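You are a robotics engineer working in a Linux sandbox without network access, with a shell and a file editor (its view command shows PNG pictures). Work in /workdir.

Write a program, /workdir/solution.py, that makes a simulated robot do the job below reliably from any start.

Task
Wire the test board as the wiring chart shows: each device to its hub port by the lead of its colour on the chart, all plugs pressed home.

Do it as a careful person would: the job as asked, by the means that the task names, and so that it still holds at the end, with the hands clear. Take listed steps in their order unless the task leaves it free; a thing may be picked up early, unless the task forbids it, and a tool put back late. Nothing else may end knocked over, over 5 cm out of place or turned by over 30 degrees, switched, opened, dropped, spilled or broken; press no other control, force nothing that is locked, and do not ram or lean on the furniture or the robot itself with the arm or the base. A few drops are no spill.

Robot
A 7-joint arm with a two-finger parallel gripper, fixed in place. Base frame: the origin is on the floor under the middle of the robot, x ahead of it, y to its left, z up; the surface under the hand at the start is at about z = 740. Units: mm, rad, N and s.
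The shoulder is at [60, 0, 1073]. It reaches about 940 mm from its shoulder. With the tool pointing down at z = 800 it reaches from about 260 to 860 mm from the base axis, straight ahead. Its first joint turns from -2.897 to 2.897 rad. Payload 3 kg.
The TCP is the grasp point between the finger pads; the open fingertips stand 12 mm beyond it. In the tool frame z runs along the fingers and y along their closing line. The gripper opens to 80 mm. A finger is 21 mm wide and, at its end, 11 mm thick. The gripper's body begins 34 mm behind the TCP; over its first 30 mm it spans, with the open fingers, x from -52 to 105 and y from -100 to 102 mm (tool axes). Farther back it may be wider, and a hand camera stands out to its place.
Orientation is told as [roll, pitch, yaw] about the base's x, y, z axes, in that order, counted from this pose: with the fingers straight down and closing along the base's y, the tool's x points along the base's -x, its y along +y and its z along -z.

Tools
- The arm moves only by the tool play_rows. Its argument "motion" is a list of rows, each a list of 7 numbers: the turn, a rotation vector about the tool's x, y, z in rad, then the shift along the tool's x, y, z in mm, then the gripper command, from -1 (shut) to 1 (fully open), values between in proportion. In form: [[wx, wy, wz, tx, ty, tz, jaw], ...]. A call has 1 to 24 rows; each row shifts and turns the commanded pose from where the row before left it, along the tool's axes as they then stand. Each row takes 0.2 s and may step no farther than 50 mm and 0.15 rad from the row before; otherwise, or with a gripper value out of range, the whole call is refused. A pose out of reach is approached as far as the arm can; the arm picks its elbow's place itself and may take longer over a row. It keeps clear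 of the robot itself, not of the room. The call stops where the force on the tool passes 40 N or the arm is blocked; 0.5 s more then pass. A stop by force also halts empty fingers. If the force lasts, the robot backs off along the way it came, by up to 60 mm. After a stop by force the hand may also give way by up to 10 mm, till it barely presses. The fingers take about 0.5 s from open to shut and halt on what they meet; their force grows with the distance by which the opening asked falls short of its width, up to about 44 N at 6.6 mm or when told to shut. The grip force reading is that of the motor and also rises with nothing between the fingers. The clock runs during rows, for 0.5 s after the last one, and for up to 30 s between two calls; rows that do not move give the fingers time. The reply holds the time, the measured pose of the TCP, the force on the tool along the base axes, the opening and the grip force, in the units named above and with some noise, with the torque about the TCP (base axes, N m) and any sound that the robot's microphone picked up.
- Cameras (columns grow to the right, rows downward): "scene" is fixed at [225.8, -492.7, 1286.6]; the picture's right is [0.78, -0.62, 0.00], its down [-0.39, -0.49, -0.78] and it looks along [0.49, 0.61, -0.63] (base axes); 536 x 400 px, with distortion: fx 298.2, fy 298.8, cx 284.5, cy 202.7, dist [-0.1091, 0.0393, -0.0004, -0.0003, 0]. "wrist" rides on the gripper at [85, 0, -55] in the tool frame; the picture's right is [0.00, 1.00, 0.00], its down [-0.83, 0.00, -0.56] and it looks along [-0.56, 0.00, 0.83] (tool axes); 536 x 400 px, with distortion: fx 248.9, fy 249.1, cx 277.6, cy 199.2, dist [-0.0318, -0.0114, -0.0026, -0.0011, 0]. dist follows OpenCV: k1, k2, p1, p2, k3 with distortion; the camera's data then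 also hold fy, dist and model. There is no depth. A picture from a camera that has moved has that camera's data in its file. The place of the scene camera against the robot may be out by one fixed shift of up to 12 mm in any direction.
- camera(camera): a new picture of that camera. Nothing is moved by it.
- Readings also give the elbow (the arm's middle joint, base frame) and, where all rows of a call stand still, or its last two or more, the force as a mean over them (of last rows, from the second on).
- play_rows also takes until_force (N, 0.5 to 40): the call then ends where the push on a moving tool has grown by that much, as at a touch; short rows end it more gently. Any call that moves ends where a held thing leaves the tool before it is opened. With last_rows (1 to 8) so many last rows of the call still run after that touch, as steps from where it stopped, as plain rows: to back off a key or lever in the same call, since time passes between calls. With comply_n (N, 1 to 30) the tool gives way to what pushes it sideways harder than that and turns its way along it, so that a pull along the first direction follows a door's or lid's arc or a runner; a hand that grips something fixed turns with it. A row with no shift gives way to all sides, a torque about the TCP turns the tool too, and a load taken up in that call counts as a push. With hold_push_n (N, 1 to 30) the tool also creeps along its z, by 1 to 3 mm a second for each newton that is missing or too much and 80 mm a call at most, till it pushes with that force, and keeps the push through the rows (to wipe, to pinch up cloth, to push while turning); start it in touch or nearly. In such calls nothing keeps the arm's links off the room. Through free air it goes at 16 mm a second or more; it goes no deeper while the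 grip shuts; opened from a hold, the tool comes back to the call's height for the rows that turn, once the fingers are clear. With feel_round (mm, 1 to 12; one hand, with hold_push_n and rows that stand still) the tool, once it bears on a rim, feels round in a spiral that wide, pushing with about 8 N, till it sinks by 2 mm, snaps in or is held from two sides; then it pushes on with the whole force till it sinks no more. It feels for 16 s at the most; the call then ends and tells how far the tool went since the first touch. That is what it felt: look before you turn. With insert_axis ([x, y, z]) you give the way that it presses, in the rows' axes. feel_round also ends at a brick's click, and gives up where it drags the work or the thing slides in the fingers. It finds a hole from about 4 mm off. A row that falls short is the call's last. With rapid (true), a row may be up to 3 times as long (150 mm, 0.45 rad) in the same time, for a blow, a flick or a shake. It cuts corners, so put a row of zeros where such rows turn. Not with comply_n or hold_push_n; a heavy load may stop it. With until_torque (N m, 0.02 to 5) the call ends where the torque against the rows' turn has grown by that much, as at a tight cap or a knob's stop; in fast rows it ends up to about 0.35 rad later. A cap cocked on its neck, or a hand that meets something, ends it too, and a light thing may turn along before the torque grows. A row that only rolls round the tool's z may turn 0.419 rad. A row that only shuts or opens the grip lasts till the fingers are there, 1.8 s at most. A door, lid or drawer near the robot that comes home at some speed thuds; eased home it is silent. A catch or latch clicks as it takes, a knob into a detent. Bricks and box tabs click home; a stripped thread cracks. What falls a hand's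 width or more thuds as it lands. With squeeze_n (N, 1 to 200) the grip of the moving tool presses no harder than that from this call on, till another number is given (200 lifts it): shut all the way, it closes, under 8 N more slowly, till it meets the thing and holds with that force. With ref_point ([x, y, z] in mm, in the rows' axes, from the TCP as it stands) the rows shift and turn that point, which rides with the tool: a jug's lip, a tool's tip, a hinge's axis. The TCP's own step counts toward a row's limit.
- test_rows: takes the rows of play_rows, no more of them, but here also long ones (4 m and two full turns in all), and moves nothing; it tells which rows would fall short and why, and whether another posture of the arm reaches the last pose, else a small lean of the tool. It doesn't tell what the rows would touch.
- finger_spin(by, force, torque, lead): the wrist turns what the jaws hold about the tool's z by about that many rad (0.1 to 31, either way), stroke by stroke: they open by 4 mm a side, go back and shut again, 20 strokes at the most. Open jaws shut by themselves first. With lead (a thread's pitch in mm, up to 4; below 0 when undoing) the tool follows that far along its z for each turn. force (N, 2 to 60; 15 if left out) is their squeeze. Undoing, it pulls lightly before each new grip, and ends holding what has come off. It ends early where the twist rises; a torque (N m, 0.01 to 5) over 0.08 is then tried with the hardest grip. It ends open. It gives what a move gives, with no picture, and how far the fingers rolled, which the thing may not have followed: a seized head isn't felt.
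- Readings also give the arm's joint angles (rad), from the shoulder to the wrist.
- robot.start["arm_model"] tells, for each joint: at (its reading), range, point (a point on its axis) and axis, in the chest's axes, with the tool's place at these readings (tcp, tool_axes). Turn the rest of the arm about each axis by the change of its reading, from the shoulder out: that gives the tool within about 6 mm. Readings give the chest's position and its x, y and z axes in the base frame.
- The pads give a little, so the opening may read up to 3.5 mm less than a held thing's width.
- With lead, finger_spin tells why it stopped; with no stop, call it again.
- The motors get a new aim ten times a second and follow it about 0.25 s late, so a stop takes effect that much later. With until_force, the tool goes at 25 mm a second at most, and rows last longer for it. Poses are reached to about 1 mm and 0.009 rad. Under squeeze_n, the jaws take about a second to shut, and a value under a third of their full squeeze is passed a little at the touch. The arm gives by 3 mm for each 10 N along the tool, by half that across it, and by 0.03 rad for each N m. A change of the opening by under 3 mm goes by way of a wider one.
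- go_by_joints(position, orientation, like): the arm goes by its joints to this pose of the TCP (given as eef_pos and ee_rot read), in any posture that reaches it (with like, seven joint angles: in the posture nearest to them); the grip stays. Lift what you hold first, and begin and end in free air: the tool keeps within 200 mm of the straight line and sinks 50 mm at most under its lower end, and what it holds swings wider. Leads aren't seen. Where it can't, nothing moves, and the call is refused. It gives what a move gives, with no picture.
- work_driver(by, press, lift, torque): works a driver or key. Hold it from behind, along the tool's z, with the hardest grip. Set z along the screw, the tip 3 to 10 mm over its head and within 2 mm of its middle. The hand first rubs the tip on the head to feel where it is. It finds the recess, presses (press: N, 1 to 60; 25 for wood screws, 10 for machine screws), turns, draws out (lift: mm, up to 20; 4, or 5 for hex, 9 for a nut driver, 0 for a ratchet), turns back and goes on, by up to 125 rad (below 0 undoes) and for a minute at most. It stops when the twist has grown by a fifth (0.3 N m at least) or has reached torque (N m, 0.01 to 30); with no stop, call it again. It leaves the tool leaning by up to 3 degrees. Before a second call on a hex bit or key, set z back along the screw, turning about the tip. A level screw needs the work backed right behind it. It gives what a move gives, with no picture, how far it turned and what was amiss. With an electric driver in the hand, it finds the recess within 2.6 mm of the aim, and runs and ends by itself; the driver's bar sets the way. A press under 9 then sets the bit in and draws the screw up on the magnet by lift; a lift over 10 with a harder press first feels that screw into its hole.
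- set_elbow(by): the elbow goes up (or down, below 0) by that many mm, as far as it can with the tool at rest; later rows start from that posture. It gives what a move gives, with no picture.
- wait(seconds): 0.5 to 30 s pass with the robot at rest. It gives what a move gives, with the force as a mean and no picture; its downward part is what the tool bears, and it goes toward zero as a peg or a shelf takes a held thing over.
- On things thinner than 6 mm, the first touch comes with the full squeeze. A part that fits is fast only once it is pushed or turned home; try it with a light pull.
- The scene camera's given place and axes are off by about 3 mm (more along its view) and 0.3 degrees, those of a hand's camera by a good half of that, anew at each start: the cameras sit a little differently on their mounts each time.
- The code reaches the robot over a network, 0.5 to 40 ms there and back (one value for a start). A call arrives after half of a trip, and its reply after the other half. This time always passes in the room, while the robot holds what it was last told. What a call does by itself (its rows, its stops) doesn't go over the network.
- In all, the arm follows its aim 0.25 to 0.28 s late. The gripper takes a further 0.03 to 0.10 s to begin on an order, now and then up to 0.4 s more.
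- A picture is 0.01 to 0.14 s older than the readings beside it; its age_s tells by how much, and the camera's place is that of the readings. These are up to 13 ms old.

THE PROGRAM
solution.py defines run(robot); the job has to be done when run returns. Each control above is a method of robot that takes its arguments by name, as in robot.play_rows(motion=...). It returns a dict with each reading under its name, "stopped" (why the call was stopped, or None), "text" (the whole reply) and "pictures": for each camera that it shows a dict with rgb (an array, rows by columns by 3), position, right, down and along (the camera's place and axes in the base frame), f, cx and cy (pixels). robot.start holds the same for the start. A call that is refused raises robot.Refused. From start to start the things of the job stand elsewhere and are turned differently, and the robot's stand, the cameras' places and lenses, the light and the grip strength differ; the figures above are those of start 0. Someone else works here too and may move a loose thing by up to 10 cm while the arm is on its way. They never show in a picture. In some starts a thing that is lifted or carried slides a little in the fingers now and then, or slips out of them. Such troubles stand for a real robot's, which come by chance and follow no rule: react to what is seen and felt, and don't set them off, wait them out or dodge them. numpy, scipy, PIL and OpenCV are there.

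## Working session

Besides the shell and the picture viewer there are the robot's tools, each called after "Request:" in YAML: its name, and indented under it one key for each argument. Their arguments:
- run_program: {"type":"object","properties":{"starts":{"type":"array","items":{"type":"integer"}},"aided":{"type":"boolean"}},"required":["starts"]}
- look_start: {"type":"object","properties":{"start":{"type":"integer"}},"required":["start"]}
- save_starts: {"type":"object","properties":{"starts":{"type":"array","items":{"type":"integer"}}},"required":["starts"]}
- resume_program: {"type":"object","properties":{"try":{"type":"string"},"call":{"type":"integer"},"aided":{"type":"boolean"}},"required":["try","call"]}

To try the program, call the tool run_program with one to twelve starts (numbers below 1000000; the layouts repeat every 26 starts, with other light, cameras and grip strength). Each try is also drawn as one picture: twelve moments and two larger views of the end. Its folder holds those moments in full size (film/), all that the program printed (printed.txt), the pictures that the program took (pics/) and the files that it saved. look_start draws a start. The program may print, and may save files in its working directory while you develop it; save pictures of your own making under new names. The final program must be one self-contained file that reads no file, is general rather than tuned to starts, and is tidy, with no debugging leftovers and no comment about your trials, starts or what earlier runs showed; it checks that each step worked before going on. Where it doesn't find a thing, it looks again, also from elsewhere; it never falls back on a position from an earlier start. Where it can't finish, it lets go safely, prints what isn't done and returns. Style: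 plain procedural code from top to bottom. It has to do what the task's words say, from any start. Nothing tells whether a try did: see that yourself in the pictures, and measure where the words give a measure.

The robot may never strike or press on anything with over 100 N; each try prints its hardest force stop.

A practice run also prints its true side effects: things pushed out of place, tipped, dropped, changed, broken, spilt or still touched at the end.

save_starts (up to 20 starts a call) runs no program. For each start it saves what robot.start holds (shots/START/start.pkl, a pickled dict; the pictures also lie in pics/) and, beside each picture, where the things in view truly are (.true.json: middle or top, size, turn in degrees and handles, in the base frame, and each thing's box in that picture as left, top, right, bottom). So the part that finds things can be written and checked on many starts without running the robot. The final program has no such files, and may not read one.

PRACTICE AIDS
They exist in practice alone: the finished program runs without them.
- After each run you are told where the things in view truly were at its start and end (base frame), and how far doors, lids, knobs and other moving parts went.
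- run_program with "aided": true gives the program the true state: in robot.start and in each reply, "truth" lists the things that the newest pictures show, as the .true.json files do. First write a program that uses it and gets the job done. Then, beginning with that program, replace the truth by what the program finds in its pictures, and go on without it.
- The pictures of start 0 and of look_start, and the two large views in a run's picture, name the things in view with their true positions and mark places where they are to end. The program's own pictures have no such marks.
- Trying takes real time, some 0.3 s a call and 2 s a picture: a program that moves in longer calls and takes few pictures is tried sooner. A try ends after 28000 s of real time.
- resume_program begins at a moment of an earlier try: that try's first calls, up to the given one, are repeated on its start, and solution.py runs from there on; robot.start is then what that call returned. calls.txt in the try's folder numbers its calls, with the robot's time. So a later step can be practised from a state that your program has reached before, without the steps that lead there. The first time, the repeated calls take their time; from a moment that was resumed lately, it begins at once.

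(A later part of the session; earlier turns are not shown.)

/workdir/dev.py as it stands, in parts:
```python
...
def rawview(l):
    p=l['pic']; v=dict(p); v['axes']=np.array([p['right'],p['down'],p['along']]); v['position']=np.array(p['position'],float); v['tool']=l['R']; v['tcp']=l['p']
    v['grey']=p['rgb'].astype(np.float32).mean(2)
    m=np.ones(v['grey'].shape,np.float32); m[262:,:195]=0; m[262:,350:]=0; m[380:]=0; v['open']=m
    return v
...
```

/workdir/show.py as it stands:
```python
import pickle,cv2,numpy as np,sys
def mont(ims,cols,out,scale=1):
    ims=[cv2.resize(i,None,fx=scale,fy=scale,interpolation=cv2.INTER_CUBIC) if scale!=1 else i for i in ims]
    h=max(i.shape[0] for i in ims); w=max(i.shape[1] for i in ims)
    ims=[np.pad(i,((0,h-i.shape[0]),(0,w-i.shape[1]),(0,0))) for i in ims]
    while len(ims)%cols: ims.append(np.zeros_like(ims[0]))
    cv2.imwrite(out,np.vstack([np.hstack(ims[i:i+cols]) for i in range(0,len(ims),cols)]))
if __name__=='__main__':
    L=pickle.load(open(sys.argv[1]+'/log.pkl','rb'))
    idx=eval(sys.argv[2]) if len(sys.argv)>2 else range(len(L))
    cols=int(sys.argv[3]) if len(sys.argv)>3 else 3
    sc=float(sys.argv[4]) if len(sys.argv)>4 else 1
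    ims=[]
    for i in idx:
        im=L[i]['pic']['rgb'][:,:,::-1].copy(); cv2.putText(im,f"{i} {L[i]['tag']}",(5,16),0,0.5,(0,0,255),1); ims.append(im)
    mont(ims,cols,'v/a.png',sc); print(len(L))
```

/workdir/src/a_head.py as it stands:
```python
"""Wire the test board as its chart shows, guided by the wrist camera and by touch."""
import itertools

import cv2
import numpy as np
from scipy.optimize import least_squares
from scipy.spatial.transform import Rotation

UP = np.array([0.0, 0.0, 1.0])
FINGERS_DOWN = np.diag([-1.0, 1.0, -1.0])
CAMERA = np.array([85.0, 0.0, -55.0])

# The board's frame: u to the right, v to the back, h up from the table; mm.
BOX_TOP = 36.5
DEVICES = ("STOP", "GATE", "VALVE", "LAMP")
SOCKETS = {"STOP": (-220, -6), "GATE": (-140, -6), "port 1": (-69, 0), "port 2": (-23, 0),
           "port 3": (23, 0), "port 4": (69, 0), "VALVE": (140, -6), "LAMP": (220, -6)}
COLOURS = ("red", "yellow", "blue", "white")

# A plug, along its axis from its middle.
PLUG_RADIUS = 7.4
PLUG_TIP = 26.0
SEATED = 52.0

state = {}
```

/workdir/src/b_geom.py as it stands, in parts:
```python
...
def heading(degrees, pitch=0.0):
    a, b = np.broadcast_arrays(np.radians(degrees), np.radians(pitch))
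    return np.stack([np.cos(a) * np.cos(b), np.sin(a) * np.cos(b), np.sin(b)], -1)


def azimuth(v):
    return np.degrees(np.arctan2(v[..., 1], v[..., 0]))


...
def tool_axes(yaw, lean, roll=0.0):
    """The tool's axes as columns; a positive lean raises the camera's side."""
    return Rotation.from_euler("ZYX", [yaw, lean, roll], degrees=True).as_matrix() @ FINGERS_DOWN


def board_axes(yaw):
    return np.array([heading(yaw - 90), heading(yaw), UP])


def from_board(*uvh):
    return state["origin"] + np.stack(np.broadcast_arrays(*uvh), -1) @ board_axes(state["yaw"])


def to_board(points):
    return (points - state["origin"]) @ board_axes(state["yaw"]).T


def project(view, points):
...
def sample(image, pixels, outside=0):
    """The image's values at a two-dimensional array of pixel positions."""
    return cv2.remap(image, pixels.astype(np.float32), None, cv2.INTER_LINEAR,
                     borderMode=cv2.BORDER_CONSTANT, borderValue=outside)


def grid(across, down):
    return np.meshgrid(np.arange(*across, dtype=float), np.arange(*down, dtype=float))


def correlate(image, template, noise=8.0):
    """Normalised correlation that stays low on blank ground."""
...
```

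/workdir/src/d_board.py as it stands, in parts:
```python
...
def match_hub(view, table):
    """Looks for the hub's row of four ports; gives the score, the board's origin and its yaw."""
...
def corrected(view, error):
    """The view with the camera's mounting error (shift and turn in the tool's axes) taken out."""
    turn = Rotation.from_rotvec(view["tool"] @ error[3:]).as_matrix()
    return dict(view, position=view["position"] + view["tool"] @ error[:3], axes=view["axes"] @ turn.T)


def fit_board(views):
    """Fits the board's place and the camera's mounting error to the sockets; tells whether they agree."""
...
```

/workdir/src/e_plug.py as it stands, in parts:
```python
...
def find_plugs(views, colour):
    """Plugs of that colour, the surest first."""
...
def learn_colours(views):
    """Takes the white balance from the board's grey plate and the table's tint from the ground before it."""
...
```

View /workdir/v/a.png

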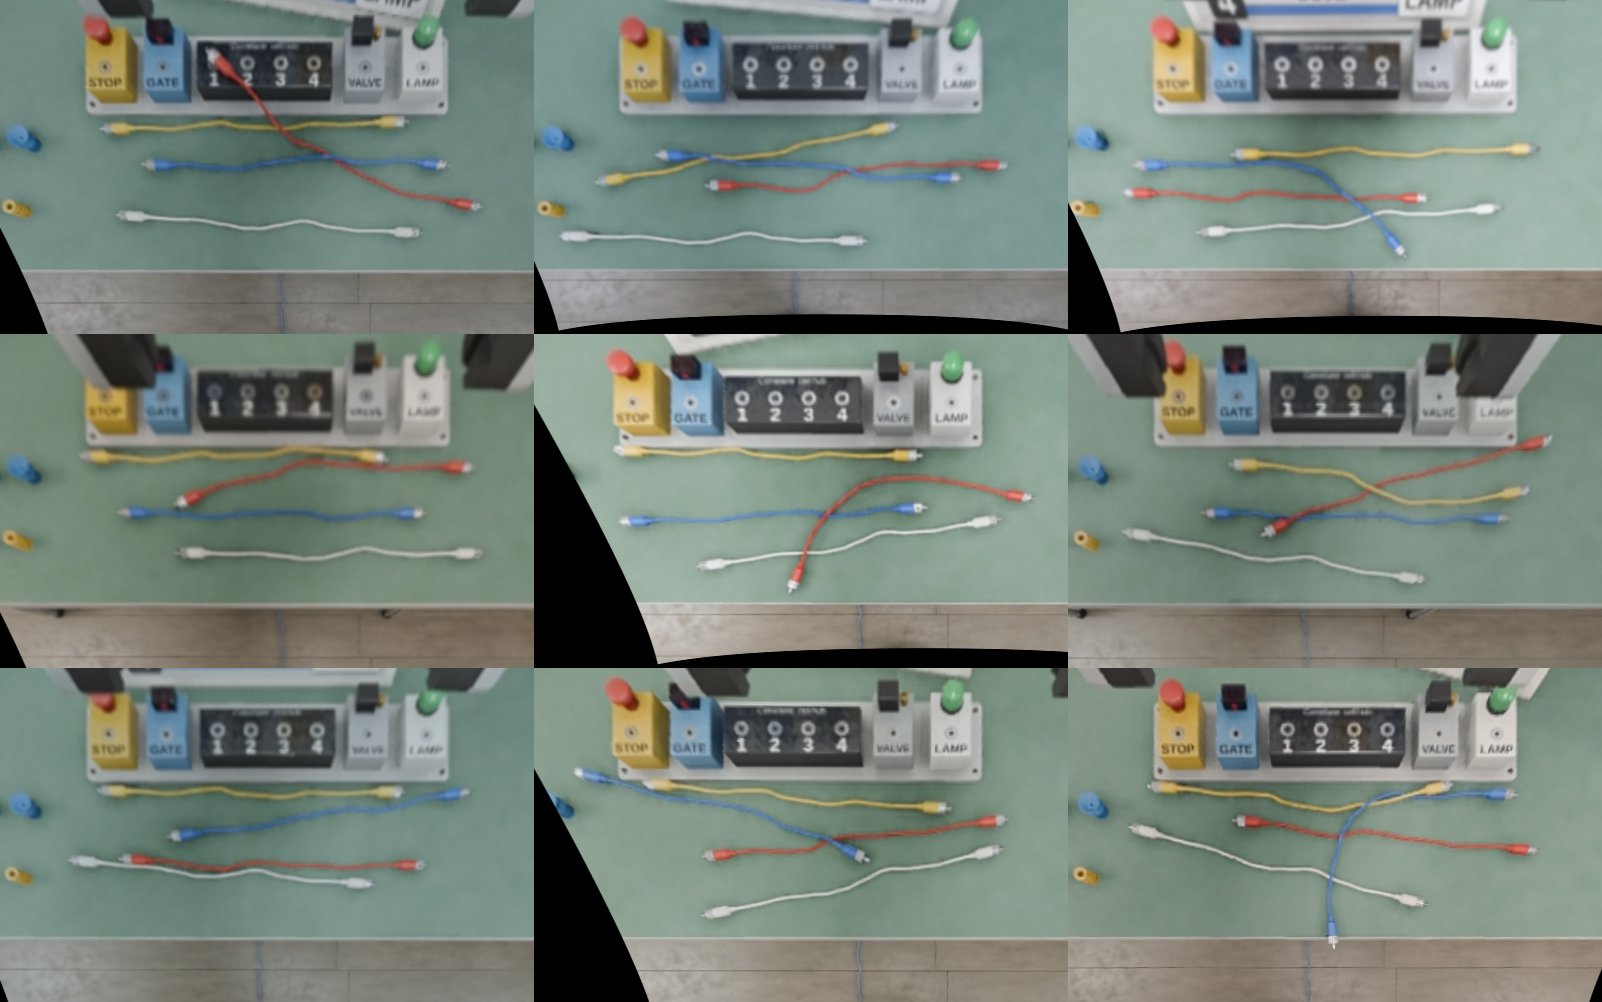

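```bash
cd /workdir && cat > src/c_motion.py <<'E'


# ---------------------------------------------------------------- moving and looking

def note(reply):
    state["tcp"] = np.array(reply["eef_pos"], float)
    state["tool"] = Rotation.from_euler("xyz", reply["ee_rot"]).as_matrix() @ FINGERS_DOWN
    state["opening"] = reply["opening"]
    return reply


def tool_angles(position, tool):
    """Yaw, lean and roll; the yaw is counted through the range that the last joint covers."""
    yaw, lean, roll = Rotation.from_matrix(tool @ FINGERS_DOWN).as_euler("ZYX", degrees=True)
    gap = azimuth(position) - 135
    return np.array([(yaw - gap) % 360 + gap, lean, roll])


def rows_through(poses, step, turn):
    rows, position, tool = [], state["tcp"], state["tool"]
    for goal, goal_tool in poses:
        start, first, last = position, tool_angles(position, tool), tool_angles(goal, goal_tool)
        count = int(max(np.linalg.norm(goal - start) / step, np.radians(np.linalg.norm(last - first)) / turn)) + 1
        for share in np.arange(1, count + 1) / count:
            ahead, turned = start + share * (goal - start), tool_axes(*(first + share * (last - first)))
            spin = Rotation.from_matrix(tool.T @ turned).as_rotvec()
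            rows.append(np.r_[spin, tool.T @ (ahead - position), state["jaw"]].tolist())
            position, tool = ahead, turned
    return rows


def move(robot, poses, step=45.0, **options):
    """Moves through the poses; tells whether it got to the last one."""
    rows = rows_through(poses, step, 0.13)
    for i in range(0, len(rows), 24):
        if note(robot.play_rows(motion=rows[i:i + 24], **options))["stopped"]:
            return False
    return np.linalg.norm(state["tcp"] - poses[-1][0]) < 8 and abs(state["tool"] - poses[-1][1]).max() < 0.06


def settle(robot, position, tool):
    """Takes out what a move left of its error."""
    for _ in range(3):
        if np.linalg.norm(state["tcp"] - position) > 0.6 and not move(robot, [(position, tool)]):
            return False
    return True


def set_jaws(robot, opening):
    state["jaw"] = opening / 40 - 1
    note(robot.play_rows(motion=[[0, 0, 0, 0, 0, 0, state["jaw"]]] * 3))


def at_height(position, height):
    return np.array([position[0], position[1], state["origin"][2] + height])


def route(position, tool, height):
    """Up to that height, the turn well before the board, across, and down to the pose."""
    ends = [at_height(p, max(height, to_board(p)[2])) for p in (state["tcp"], position)]
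    turning = abs(tool - state["tool"]).max() > 0.4
    clear = [p - turning * max(to_board(p)[1] + 120, 0) * heading(state["yaw"]) for p in ends]
    poses = [(ends[0], state["tool"]), (clear[0], state["tool"]), (clear[1], tool), (ends[1], tool), (position, tool)]
    return [pose for i, pose in enumerate(poses) if i in (2, 4) or np.linalg.norm(pose[0] - poses[i - 1][0]) > 1]


def reachable(robot, poses):
    return "short" not in robot.test_rows(motion=rows_through(poses, 250.0, 0.6))["text"]


def look(robot):
    """A wrist picture taken at rest, with the camera's corrected place."""
    note(robot.wait(seconds=0.5))
    view = dict(robot.camera(camera="wrist")["pictures"]["wrist"], tcp=state["tcp"], tool=state["tool"])
    view["position"] = np.array(view["position"], float)
    view["axes"] = np.array([view["right"], view["down"], view["along"]], float)
    view["grey"] = view["rgb"].astype(np.float32).mean(2)
    column, row = grid((view["grey"].shape[1],), (view["grey"].shape[0],))
    between_fingers = (abs(column - view["cx"]) < 1.15 * state["opening"] - 4) & (row < view["cy"] + 175)
    view["open"] = ((row < view["cy"] + 62) | between_fingers).astype(np.float32)
    return corrected(view, state["camera error"])


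def look_from(robot, u, v, h, lean, turn=0):
    """A picture with the camera at that place in the board's frame."""
    tool = tool_axes(state["yaw"] + turn, lean)
    move(robot, route(from_board(u, v, h) - tool @ CAMERA, tool, TRAVEL_HEIGHT))
    return look(robot)
E
cat >> src/d_board.py <<'E'


def find_board(robot):
    """Sweeps the table for the board, then measures it from several sides; gives those views, or None."""
    table = TABLE_HEIGHT
    bearings = sorted(range(-135, 136, 45), key=lambda bearing: abs(bearing - azimuth(state["tcp"]) - 10))
    move(robot, [(np.r_[state["tcp"][:2], table + 360], state["tool"])])
    for reach, bearing in itertools.product((520, 400), bearings):
        arc = np.linspace(azimuth(state["tcp"]), bearing, 5)[1:]
        move(robot, [(reach * heading(a) + (table + 360) * UP, tool_axes(a, 5)) for a in arc])
        score, origin, yaw = match_hub(look(robot), table)
        if score > 0.5:
            state["origin"], state["yaw"] = origin, yaw
            views = [look_from(robot, 0, -170, 300, 5)]
            score, state["origin"], state["yaw"] = match_hub(views[0], table)
            if score > 0.5 and np.linalg.norm(state["origin"] - origin) < 15:
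                views += [look_from(robot, *place) for place in BOARD_VIEWS]
                if fit_board(views):
                    return [corrected(view, state["camera error"]) for view in views]
    return None


def chart_pixels(view, chart, across, up):
    """Pixels of points on the chart, which leans back by 30 degrees from its foot at (u, v, yaw)."""
    axes = board_axes(state["yaw"] + chart[2])
    foot = from_board(chart[0], chart[1], 0)
    return project(view, foot + across[..., None] * axes[0] + up[..., None] * (0.5 * axes[1] + 0.866 * UP))


def find_chart(view):
    """The chart's foot (u, v, yaw) and the score of its match."""
    across, up = grid((-196, 197, 4), (236, 11, -4))
    template = np.zeros(across.shape, np.float32)
    for row in CHART_ROWS:
        template[(abs(up - row + 10) < 5) & (abs(across + 17) < 108)] = 0.4
        template[(abs(up - row) < 20) & (abs(across - 141) < 50)] = 0.3
        template[(abs(up - row) < 20) & (abs(across + 151) < 25)] = 1.0
    ink = cv2.GaussianBlur(255 - view["rgb"].min(2).astype(np.float32), (0, 0), 1.2)
    ink[view["open"] == 0] = np.median(ink)
    across, up = grid((-396, 397, 4), (236, 11, -4))
    best = (-1.0, None)
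    for v, yaw in itertools.product(range(40, 300, 6), range(-36, 37, 3)):
        strip = sample(ink, chart_pixels(view, (0, v, yaw), across, up), float(np.median(ink[::8, ::8])))
        _, score, _, (i, _) = cv2.minMaxLoc(correlate(strip, template))
        if score > best[0]:
            shift = (4 * i - 200) * heading(yaw)
            best = (score, (shift[0], v + shift[1], yaw))
    return best


def read_chart(robot, views):
    """The lead's colour for each socket: a row's line gives the lead, its tag's colour the device."""
    def tint(view, pixels):
        rgb = sample(view["rgb"], pixels).reshape(-1, 3) * state["balance"] + 8
        rgb = np.median(rgb[rgb[:, 1] >= np.median(rgb[:, 1])], 0)
        return np.log([rgb[0] / rgb[1], rgb[2] / rgb[1], rgb[1]])

    def pair_up(seen, known):
        costs = sorted((np.linalg.norm(seen - known[list(order)], axis=1).sum(), order)
                       for order in itertools.permutations(range(4)))
        return costs[0][1], costs[1][0] - costs[0][0]

    boxes = np.array([tint(views[0], project(views[0], from_board(*grid((u - 22, u + 23, 2), (-16, 8, 2)), BOX_TOP)))
                      for u, _ in map(SOCKETS.get, DEVICES)])
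    for place in ((0, -170, 250, -36), (-70, -150, 200, -40), (70, -150, 300, -30)):
        view = look_from(robot, *place)
        score, chart = find_chart(view)
        lines = np.array([tint(view, chart_pixels(view, chart, *grid((-110, 80, 3), (row - 12, row - 7, 1))))
                          for row in CHART_ROWS])
        tags = np.array([tint(view, chart_pixels(view, chart, *grid((98, 185, 3), (row - 15, row + 16, 3))))
                         for row in CHART_ROWS])
        leads, lead_margin = pair_up(lines[:, :2], np.array([(0.7, -0.1), (0.12, -0.4), (-0.35, 0.35), (0, 0)]))
        devices, device_margin = pair_up(tags - tags.mean(0) * UP, boxes - boxes.mean(0) * UP)
        state["dbg"] = (score, chart, lines, tags, boxes, lead_margin, device_margin)
        if score > 0.5 and lead_margin > 0.2 and device_margin > 0.05:
            state["chart"] = chart
            return {socket: COLOURS[leads[i]] for i in range(4) for socket in (f"port {i + 1}", DEVICES[devices[i]])}
    return None
E
python3 - <<'E'
s=open('/workdir/src/a_head.py').read()
s=s.replace('''state = {}''','''CHART_ROWS = (205, 149, 93, 37)

TABLE_HEIGHT = 740.0
TRAVEL_HEIGHT = 200.0
CARRY_HEIGHT = 95.0
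# Camera places in the board's frame: u, v, h, the tool's lean and its turn.
BOARD_VIEWS = ((120, -120, 250, 20, 80), (90, -130, 130, -36), (-90, -130, 130, -36), (-120, -120, 250, 20, -80))
SURVEY_VIEWS = ((-130, -170, 340, 14), (0, -210, 370, 8), (130, -170, 340, 14))

state = {}''')
open('/workdir/src/a_head.py','w').write(s)
E
cat > hook.py <<'E'


# ======== development hooks
import pickle, time
LOG=[]; _look=look; _move=move
def say(*a):
    open('log.txt','a').write(' '.join(np.array2string(x,precision=1,suppress_small=True,separator=',').replace(' ','') if isinstance(x,np.ndarray) else f'{x:.2f}' if isinstance(x,float) else str(x) for x in a)+'\n')
class Spy:
    def __init__(s,r): s.r=r; s.start=r.start; s.Refused=r.Refused; s.n=0; s.truth=None; s.clock=0
    def __getattr__(s,k):
        f=getattr(s.r,k)
        def g(**kw):
            r=f(**kw); s.n+=1
            if k=='camera': s.truth=r.get('truth'); s.pic=r['pictures'][kw['camera']]
            s.clock=r.get('clock',s.clock)
            ex=[l for l in r['text'].split('\n') if l.startswith(('heard','stopped','the tool went')) or 'short' in l]
            if (ex or r['stopped']) and k!='test_rows': say('   #',s.n,k,ex or r['stopped'],r.get('ft_force'),r.get('joint angles') if r['stopped'] and 'sank' not in r['text'] else '')
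            if k=='test_rows': open('tests.txt','a').write(f'#{s.n} {r["text"]}\n')
            return r
        return g
def look(robot):
    import sys
    v=_look(robot); f=sys._getframe(1); tag=f.f_code.co_name
    if tag=='look_from': tag=f.f_back.f_code.co_name; tag=f.f_back.f_back.f_code.co_name if tag.startswith('<') else tag
    v['i']=len(LOG)
    LOG.append(dict(tag=f'{tag} #{robot.n}',cam='wrist',pic=robot.pic,p=state['tcp'],R=state['tool'],truth=robot.truth,opening=state['opening'],state={k:(x.copy() if hasattr(x,'copy') else x) for k,x in state.items() if k!='dbg'}))
    with open('log.pk','ab') as fh: pickle.dump(LOG[-1],fh)
    return v
_run=run
def run(robot):
    global ROBOT
    ROBOT=Spy(robot); _run(ROBOT)
E
cat > e8.py <<'E'
def run(robot):
    state.update({"jaw":1.0,"camera error":np.zeros(6)}); note(robot.start)
    views=find_board(robot); n,res,_=state['dbg']
    print(n,np.median(abs(res)).round(2),state['origin'].round(1),round(state['yaw'],2),state['camera error'].round(3))
    learn_colours(views)
    print(read_chart(robot,views)); print([np.round(x,2).tolist() for x in state['dbg']])
    V=[look_from(robot,*p) for p in SURVEY_VIEWS]
    for c in COLOURS: say(c,[(round(p['score'],2),to_board(p['middle']).round().tolist()) for p in find_plugs(V,c)[:3]])
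    for yaw in (0,90,180,200,-100):
        R=tool_axes(state['yaw']+yaw,48); r=robot.test_rows(motion=rows_through(route(from_board(0,-200,17),R,200),250,.6))
    print(r.keys())
E
cat src/*.py e8.py hook.py > solution.py
cat >> dev.py <<'E'
def load(run):
    import os
    d=glob.glob(f'/workdir/runs/{run}*')[0]
    if os.path.exists(d+'/log.pkl'): return pickle.load(open(d+'/log.pkl','rb'))
    L=[]; f=open(d+'/log.pk','rb')
    while True:
        try: L.append(pickle.load(f))
        except EOFError: return L
def view_of(l,restore=True):
    if restore: state.update(l['state'])
    v=rawview(l); column,row=grid((536,),(400,))
    v['open']=((row<v['cy']+62)|((abs(column-v['cx'])<1.15*l['opening']-4)&(row<v['cy']+175))).astype(np.float32)
    return corrected(v,state['camera error'])
E
cat > sh.py <<'E'
import sys,re
from dev import *
L=load(sys.argv[1]); sel=sys.argv[2]
idx=eval(sel) if sel[0] in '[r' and re.match(r'\[|range',sel) else [i for i,l in enumerate(L) if re.search(sel,l['tag'])][slice(*eval(sys.argv[4])) if len(sys.argv)>4 else slice(None)]
cols=int(sys.argv[3]) if len(sys.argv)>3 else 3
ims=[]
for i in idx:
    im=L[i]['pic']['rgb'][:,:,::-1].copy(); cv2.putText(im,f"{i} {L[i]['tag']}",(5,18),0,0.6,(0,0,255),2); ims.append(im)
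mont(ims,cols,'v/a.png',min(1,3/cols)); print(len(L),len(ims))
E
```

```text
(no output)
```

Request:
run_program:
  starts: [13,6,7]
  aided: true

```text
start 13: the program ran to its end; ended at 68 s after 36 calls; force stops 0; side effects: none; picture: runs/012_start13/film.png
truly, at the start (base frame, mm): red lead middle [420.0, 421.0, 743.0]; red plug middle [280.0, 570.0, 747.0], turned 42.0 degrees; red plug middle [564.0, 277.0, 747.0], turned 45.0 degrees; yellow lead middle [474.0, 521.0, 743.0]; yellow plug middle [330.0, 665.0, 747.0], turned 45.0 degrees; yellow plug middle [617.0, 376.0, 747.0], turned 45.0 degrees; white lead middle [357.0, 467.0, 743.0]; white plug middle [225.0, 622.0, 747.0], turned 41.0 degrees; white plug middle [490.0, 312.0, 747.0], turned 40.0 degrees; blue lead middle [520.0, 426.0, 743.0]; blue plug middle [356.0, 547.0, 747.0], turned 54.0 degrees; blue plug middle [685.0, 305.0, 747.0], turned 54.0 degrees
truly, at the end (base frame, mm): red lead middle [420.0, 421.0, 743.0]; red plug middle [280.0, 570.0, 747.0], turned 42.0 degrees; red plug middle [564.0, 277.0, 747.0], turned 45.0 degrees; yellow lead middle [474.0, 521.0, 743.0]; yellow plug middle [330.0, 665.0, 747.0], turned 45.0 degrees; yellow plug middle [617.0, 376.0, 747.0], turned 45.0 degrees; white lead middle [357.0, 467.0, 743.0]; white plug middle [225.0, 622.0, 747.0], turned 41.0 degrees; white plug middle [490.0, 312.0, 747.0], turned 40.0 degrees; blue lead middle [520.0, 426.0, 743.0]; blue plug middle [356.0, 547.0, 747.0], turned 54.0 degrees; blue plug middle [685.0, 305.0, 747.0], turned 54.0 degrees; wiring chart middle [652.0, 703.0, 873.0], turned -45.0 degrees
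24 0.07 [537.5 551.3 739.8] 45.01 [-0.127  1.028 -0.095 -0.004 -0.002  0.   ]
{'port 1': 'white', 'VALVE': 'white', 'port 2': 'red', 'STOP': 'red', 'port 3': 'yellow', 'GATE': 'yellow', 'port 4': 'blue', 'LAMP': 'blue'}
[0.66, [-28.0, 94.0, 0.0], [[0.009999999776482582, -0.0, 5.400000095367432], [0.5600000023841858, -0.09000000357627869, 4.78000020980835], [0.10000000149011612, -0.30000001192092896, 5.289999961853027], [-0.28999999165534973, 0.3199999928474426, 5.0]], [[-0.009999999776482582, 0.009999999776482582, 5.28000020980835], [0.11999999731779099, -0.30000001192092896, 5.260000228881836], [-0.18000000715255737, 0.12999999523162842, 5.179999828338623], [0.0, 0.0, 5.389999866485596]], [[0.10000000149011612, -0.30000001192092896, 5.179999828338623], [-0.12999999523162842, 0.12999999523162842, 5.019999980926514], [-0.009999999776482582, 0.019999999552965164, 5.199999809265137], [0.009999999776482582, 0.0, 5.329999923706055]], 0.62, 0.19]
dict_keys(['stopped', 'text', 'every row is in reach', 'truth', 'pictures'])

start 6: the program ran to its end; ended at 66 s after 36 calls; force stops 0; side effects: none; picture: runs/012_start6/film.png
truly, at the start (base frame, mm): red lead middle [534.0, 505.0, 743.0]; red plug middle [363.0, 612.0, 747.0], turned 70.0 degrees; red plug middle [679.0, 364.0, 747.0], turned 43.0 degrees; yellow lead middle [460.0, 613.0, 743.0]; yellow plug middle [311.0, 752.0, 747.0], turned 45.0 degrees; yellow plug middle [599.0, 466.0, 747.0], turned 34.0 degrees; white lead middle [455.0, 408.0, 743.0]; white plug middle [311.0, 552.0, 747.0], turned 45.0 degrees; white plug middle [599.0, 264.0, 747.0], turned 45.0 degrees; blue lead middle [436.0, 511.0, 743.0]; blue plug middle [292.0, 655.0, 747.0], turned 45.0 degrees; blue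 plug middle [580.0, 367.0, 747.0], turned 45.0 degrees
truly, at the end (base frame, mm): red lead middle [534.0, 505.0, 743.0]; red plug middle [363.0, 612.0, 747.0], turned 70.0 degrees; red plug middle [679.0, 364.0, 747.0], turned 43.0 degrees; yellow lead middle [460.0, 613.0, 743.0]; yellow plug middle [311.0, 752.0, 747.0], turned 45.0 degrees; yellow plug middle [599.0, 466.0, 747.0], turned 34.0 degrees; white lead middle [455.0, 408.0, 743.0]; white plug middle [311.0, 552.0, 747.0], turned 45.0 degrees; white plug middle [599.0, 264.0, 747.0], turned 45.0 degrees; blue lead middle [436.0, 511.0, 743.0]; blue plug middle [292.0, 655.0, 747.0], turned 45.0 degrees; blue plug middle [580.0, 367.0, 747.0], turned 45.0 degrees; wiring chart middle [787.0, 745.0, 873.0], turned -48.0 degrees
23 0.03 [537.3 622.2 740.3] 44.98 [-1.05   1.659  0.178 -0.006  0.    -0.002]
{'port 1': 'white', 'VALVE': 'white', 'port 2': 'red', 'STOP': 'red', 'port 3': 'yellow', 'GATE': 'yellow', 'port 4': 'blue', 'LAMP': 'blue'}
[0.63, [83.88, 167.6, -3.0], [[0.009999999776482582, 0.0, 5.150000095367432], [0.5099999904632568, -0.07000000029802322, 4.510000228881836], [0.11999999731779099, -0.3799999952316284, 5.019999980926514], [-0.33000001311302185, 0.3400000035762787, 4.670000076293945]], [[-0.009999999776482582, 0.019999999552965164, 5.010000228881836], [0.12999999523162842, -0.38999998569488525, 4.980000019073486], [-0.20000000298023224, 0.12999999523162842, 4.880000114440918], [-0.0, 0.0, 5.110000133514404]], [[0.14000000059604645, -0.4399999976158142, 5.019999980926514], [-0.14000000059604645, 0.15000000596046448, 4.849999904632568], [-0.009999999776482582, 0.019999999552965164, 5.079999923706055], [0.009999999776482582, 0.009999999776482582, 5.210000038146973]], 0.79, 0.16]
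dict_keys(['stopped', 'text', 'every row is in reach', 'truth', 'pictures'])

start 7: the program ran to its end; ended at 61 s after 36 calls; force stops 0; side effects: none; picture: runs/012_start7/film.png
truly, at the start (base frame, mm): red lead middle [399.0, 438.0, 747.0]; red plug middle [218.0, 453.0, 747.0], turned 112.0 degrees; red plug middle [537.0, 305.0, 747.0], turned -144.0 degrees; yellow lead middle [320.0, 614.0, 743.0]; yellow plug middle [178.0, 760.0, 747.0], turned 44.0 degrees; yellow plug middle [461.0, 467.0, 747.0], turned 44.0 degrees; white lead middle [310.0, 434.0, 743.0]; white plug middle [145.0, 554.0, 747.0], turned 54.0 degrees; white plug middle [475.0, 314.0, 747.0], turned 54.0 degrees; blue lead middle [261.0, 543.0, 743.0]; blue plug middle [110.0, 680.0, 747.0], turned 48.0 degrees; blue plug middle [411.0, 406.0, 747.0], turned 48.0 degrees
truly, at the end (base frame, mm): red lead middle [399.0, 438.0, 747.0]; red plug middle [218.0, 453.0, 747.0], turned 112.0 degrees; red plug middle [537.0, 305.0, 747.0], turned -144.0 degrees; yellow lead middle [320.0, 614.0, 743.0]; yellow plug middle [178.0, 760.0, 747.0], turned 44.0 degrees; yellow plug middle [461.0, 467.0, 747.0], turned 44.0 degrees; white lead middle [310.0, 434.0, 743.0]; white plug middle [145.0, 554.0, 747.0], turned 54.0 degrees; white plug middle [475.0, 314.0, 747.0], turned 54.0 degrees; blue lead middle [261.0, 543.0, 743.0]; blue plug middle [110.0, 680.0, 747.0], turned 48.0 degrees; blue plug middle [411.0, 406.0, 747.0], turned 48.0 degrees; wiring chart middle [557.0, 779.0, 873.0], turned -34.0 degrees
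24 0.06 [396.2 622.1 740. ] 45.07 [-0.037 -0.928  1.344 -0.003 -0.003  0.   ]
{'port 1': 'white', 'VALVE': 'white', 'port 2': 'red', 'STOP': 'red', 'port 3': 'yellow', 'GATE': 'yellow', 'port 4': 'blue', 'LAMP': 'blue'}
[0.63, [19.56, 134.16, 12.0], [[0.0, 0.0, 5.46999979019165], [0.5299999713897705, -0.07999999821186066, 4.880000114440918], [0.10000000149011612, -0.27000001072883606, 5.340000152587891], [-0.2800000011920929, 0.33000001311302185, 5.050000190734863]], [[-0.009999999776482582, 0.019999999552965164, 5.329999923706055], [0.11999999731779099, -0.3199999928474426, 5.300000190734863], [-0.18000000715255737, 0.11999999731779099, 5.210000038146973], [-0.0, 0.009999999776482582, 5.420000076293945]], [[0.10999999940395355, -0.2800000011920929, 5.28000020980835], [-0.1599999964237213, 0.11999999731779099, 5.139999866485596], [-0.009999999776482582, 0.019999999552965164, 5.28000020980835], [-0.0, 0.009999999776482582, 5.409999847412109]], 0.58, 0.19]
dict_keys(['stopped', 'text', 'every row is in reach', 'truth', 'pictures'])
```

```bash
cd /workdir && cut -c1-420 runs/012_start13/tests.txt | head -24; cat runs/012_start{13,6}/log.txt | sed 's/np.float..//g'; python3 sh.py 012_start6 "range(1,10)" 3
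```

```text
#32 every row is in reach
#33 every row is in reach
#34 every row is in reach
#35 every row is in reach
#36 every row is in reach
red [((1.02), [-195.0, -169.0, 7.0]), ((0.95), [212.0, -176.0, 7.0]), ((0.47), [-211.0, 35.0, 38.0])]
yellow [((0.96), [-227.0, -66.0, 7.0]), ((0.92), [179.0, -67.0, 7.0]), ((0.51), [-239.0, 24.0, 34.0])]
blue [((0.94), [-125.0, -132.0, 7.0]), ((0.75), [277.0, -71.0, 7.0]), ((0.66), [55.0, 112.0, 18.0])]
white [((0.92), [135.0, -203.0, 7.0]), ((0.78), [-270.0, -171.0, 7.0]), ((0.59), [236.0, 8.0, 34.0])]
red [((1.0), [-116.0, -130.0, 7.0]), ((0.82), [282.0, -82.0, 7.0]), ((0.5), [-236.0, 36.0, 46.0])]
yellow [((0.96), [154.0, -67.0, 7.0]), ((0.85), [-252.0, -68.0, 7.0]), ((0.49), [88.0, -92.0, 88.0])]
blue [((0.93), [-196.0, -150.0, 7.0]), ((0.91), [210.0, -151.0, 7.0]), ((0.5), [-166.0, 28.0, 27.0])]
white [((0.95), [-110.0, -210.0, 7.0]), ((0.85), [296.0, -210.0, 7.0]), ((0.63), [192.0, 33.0, 40.0])]
10 9
```

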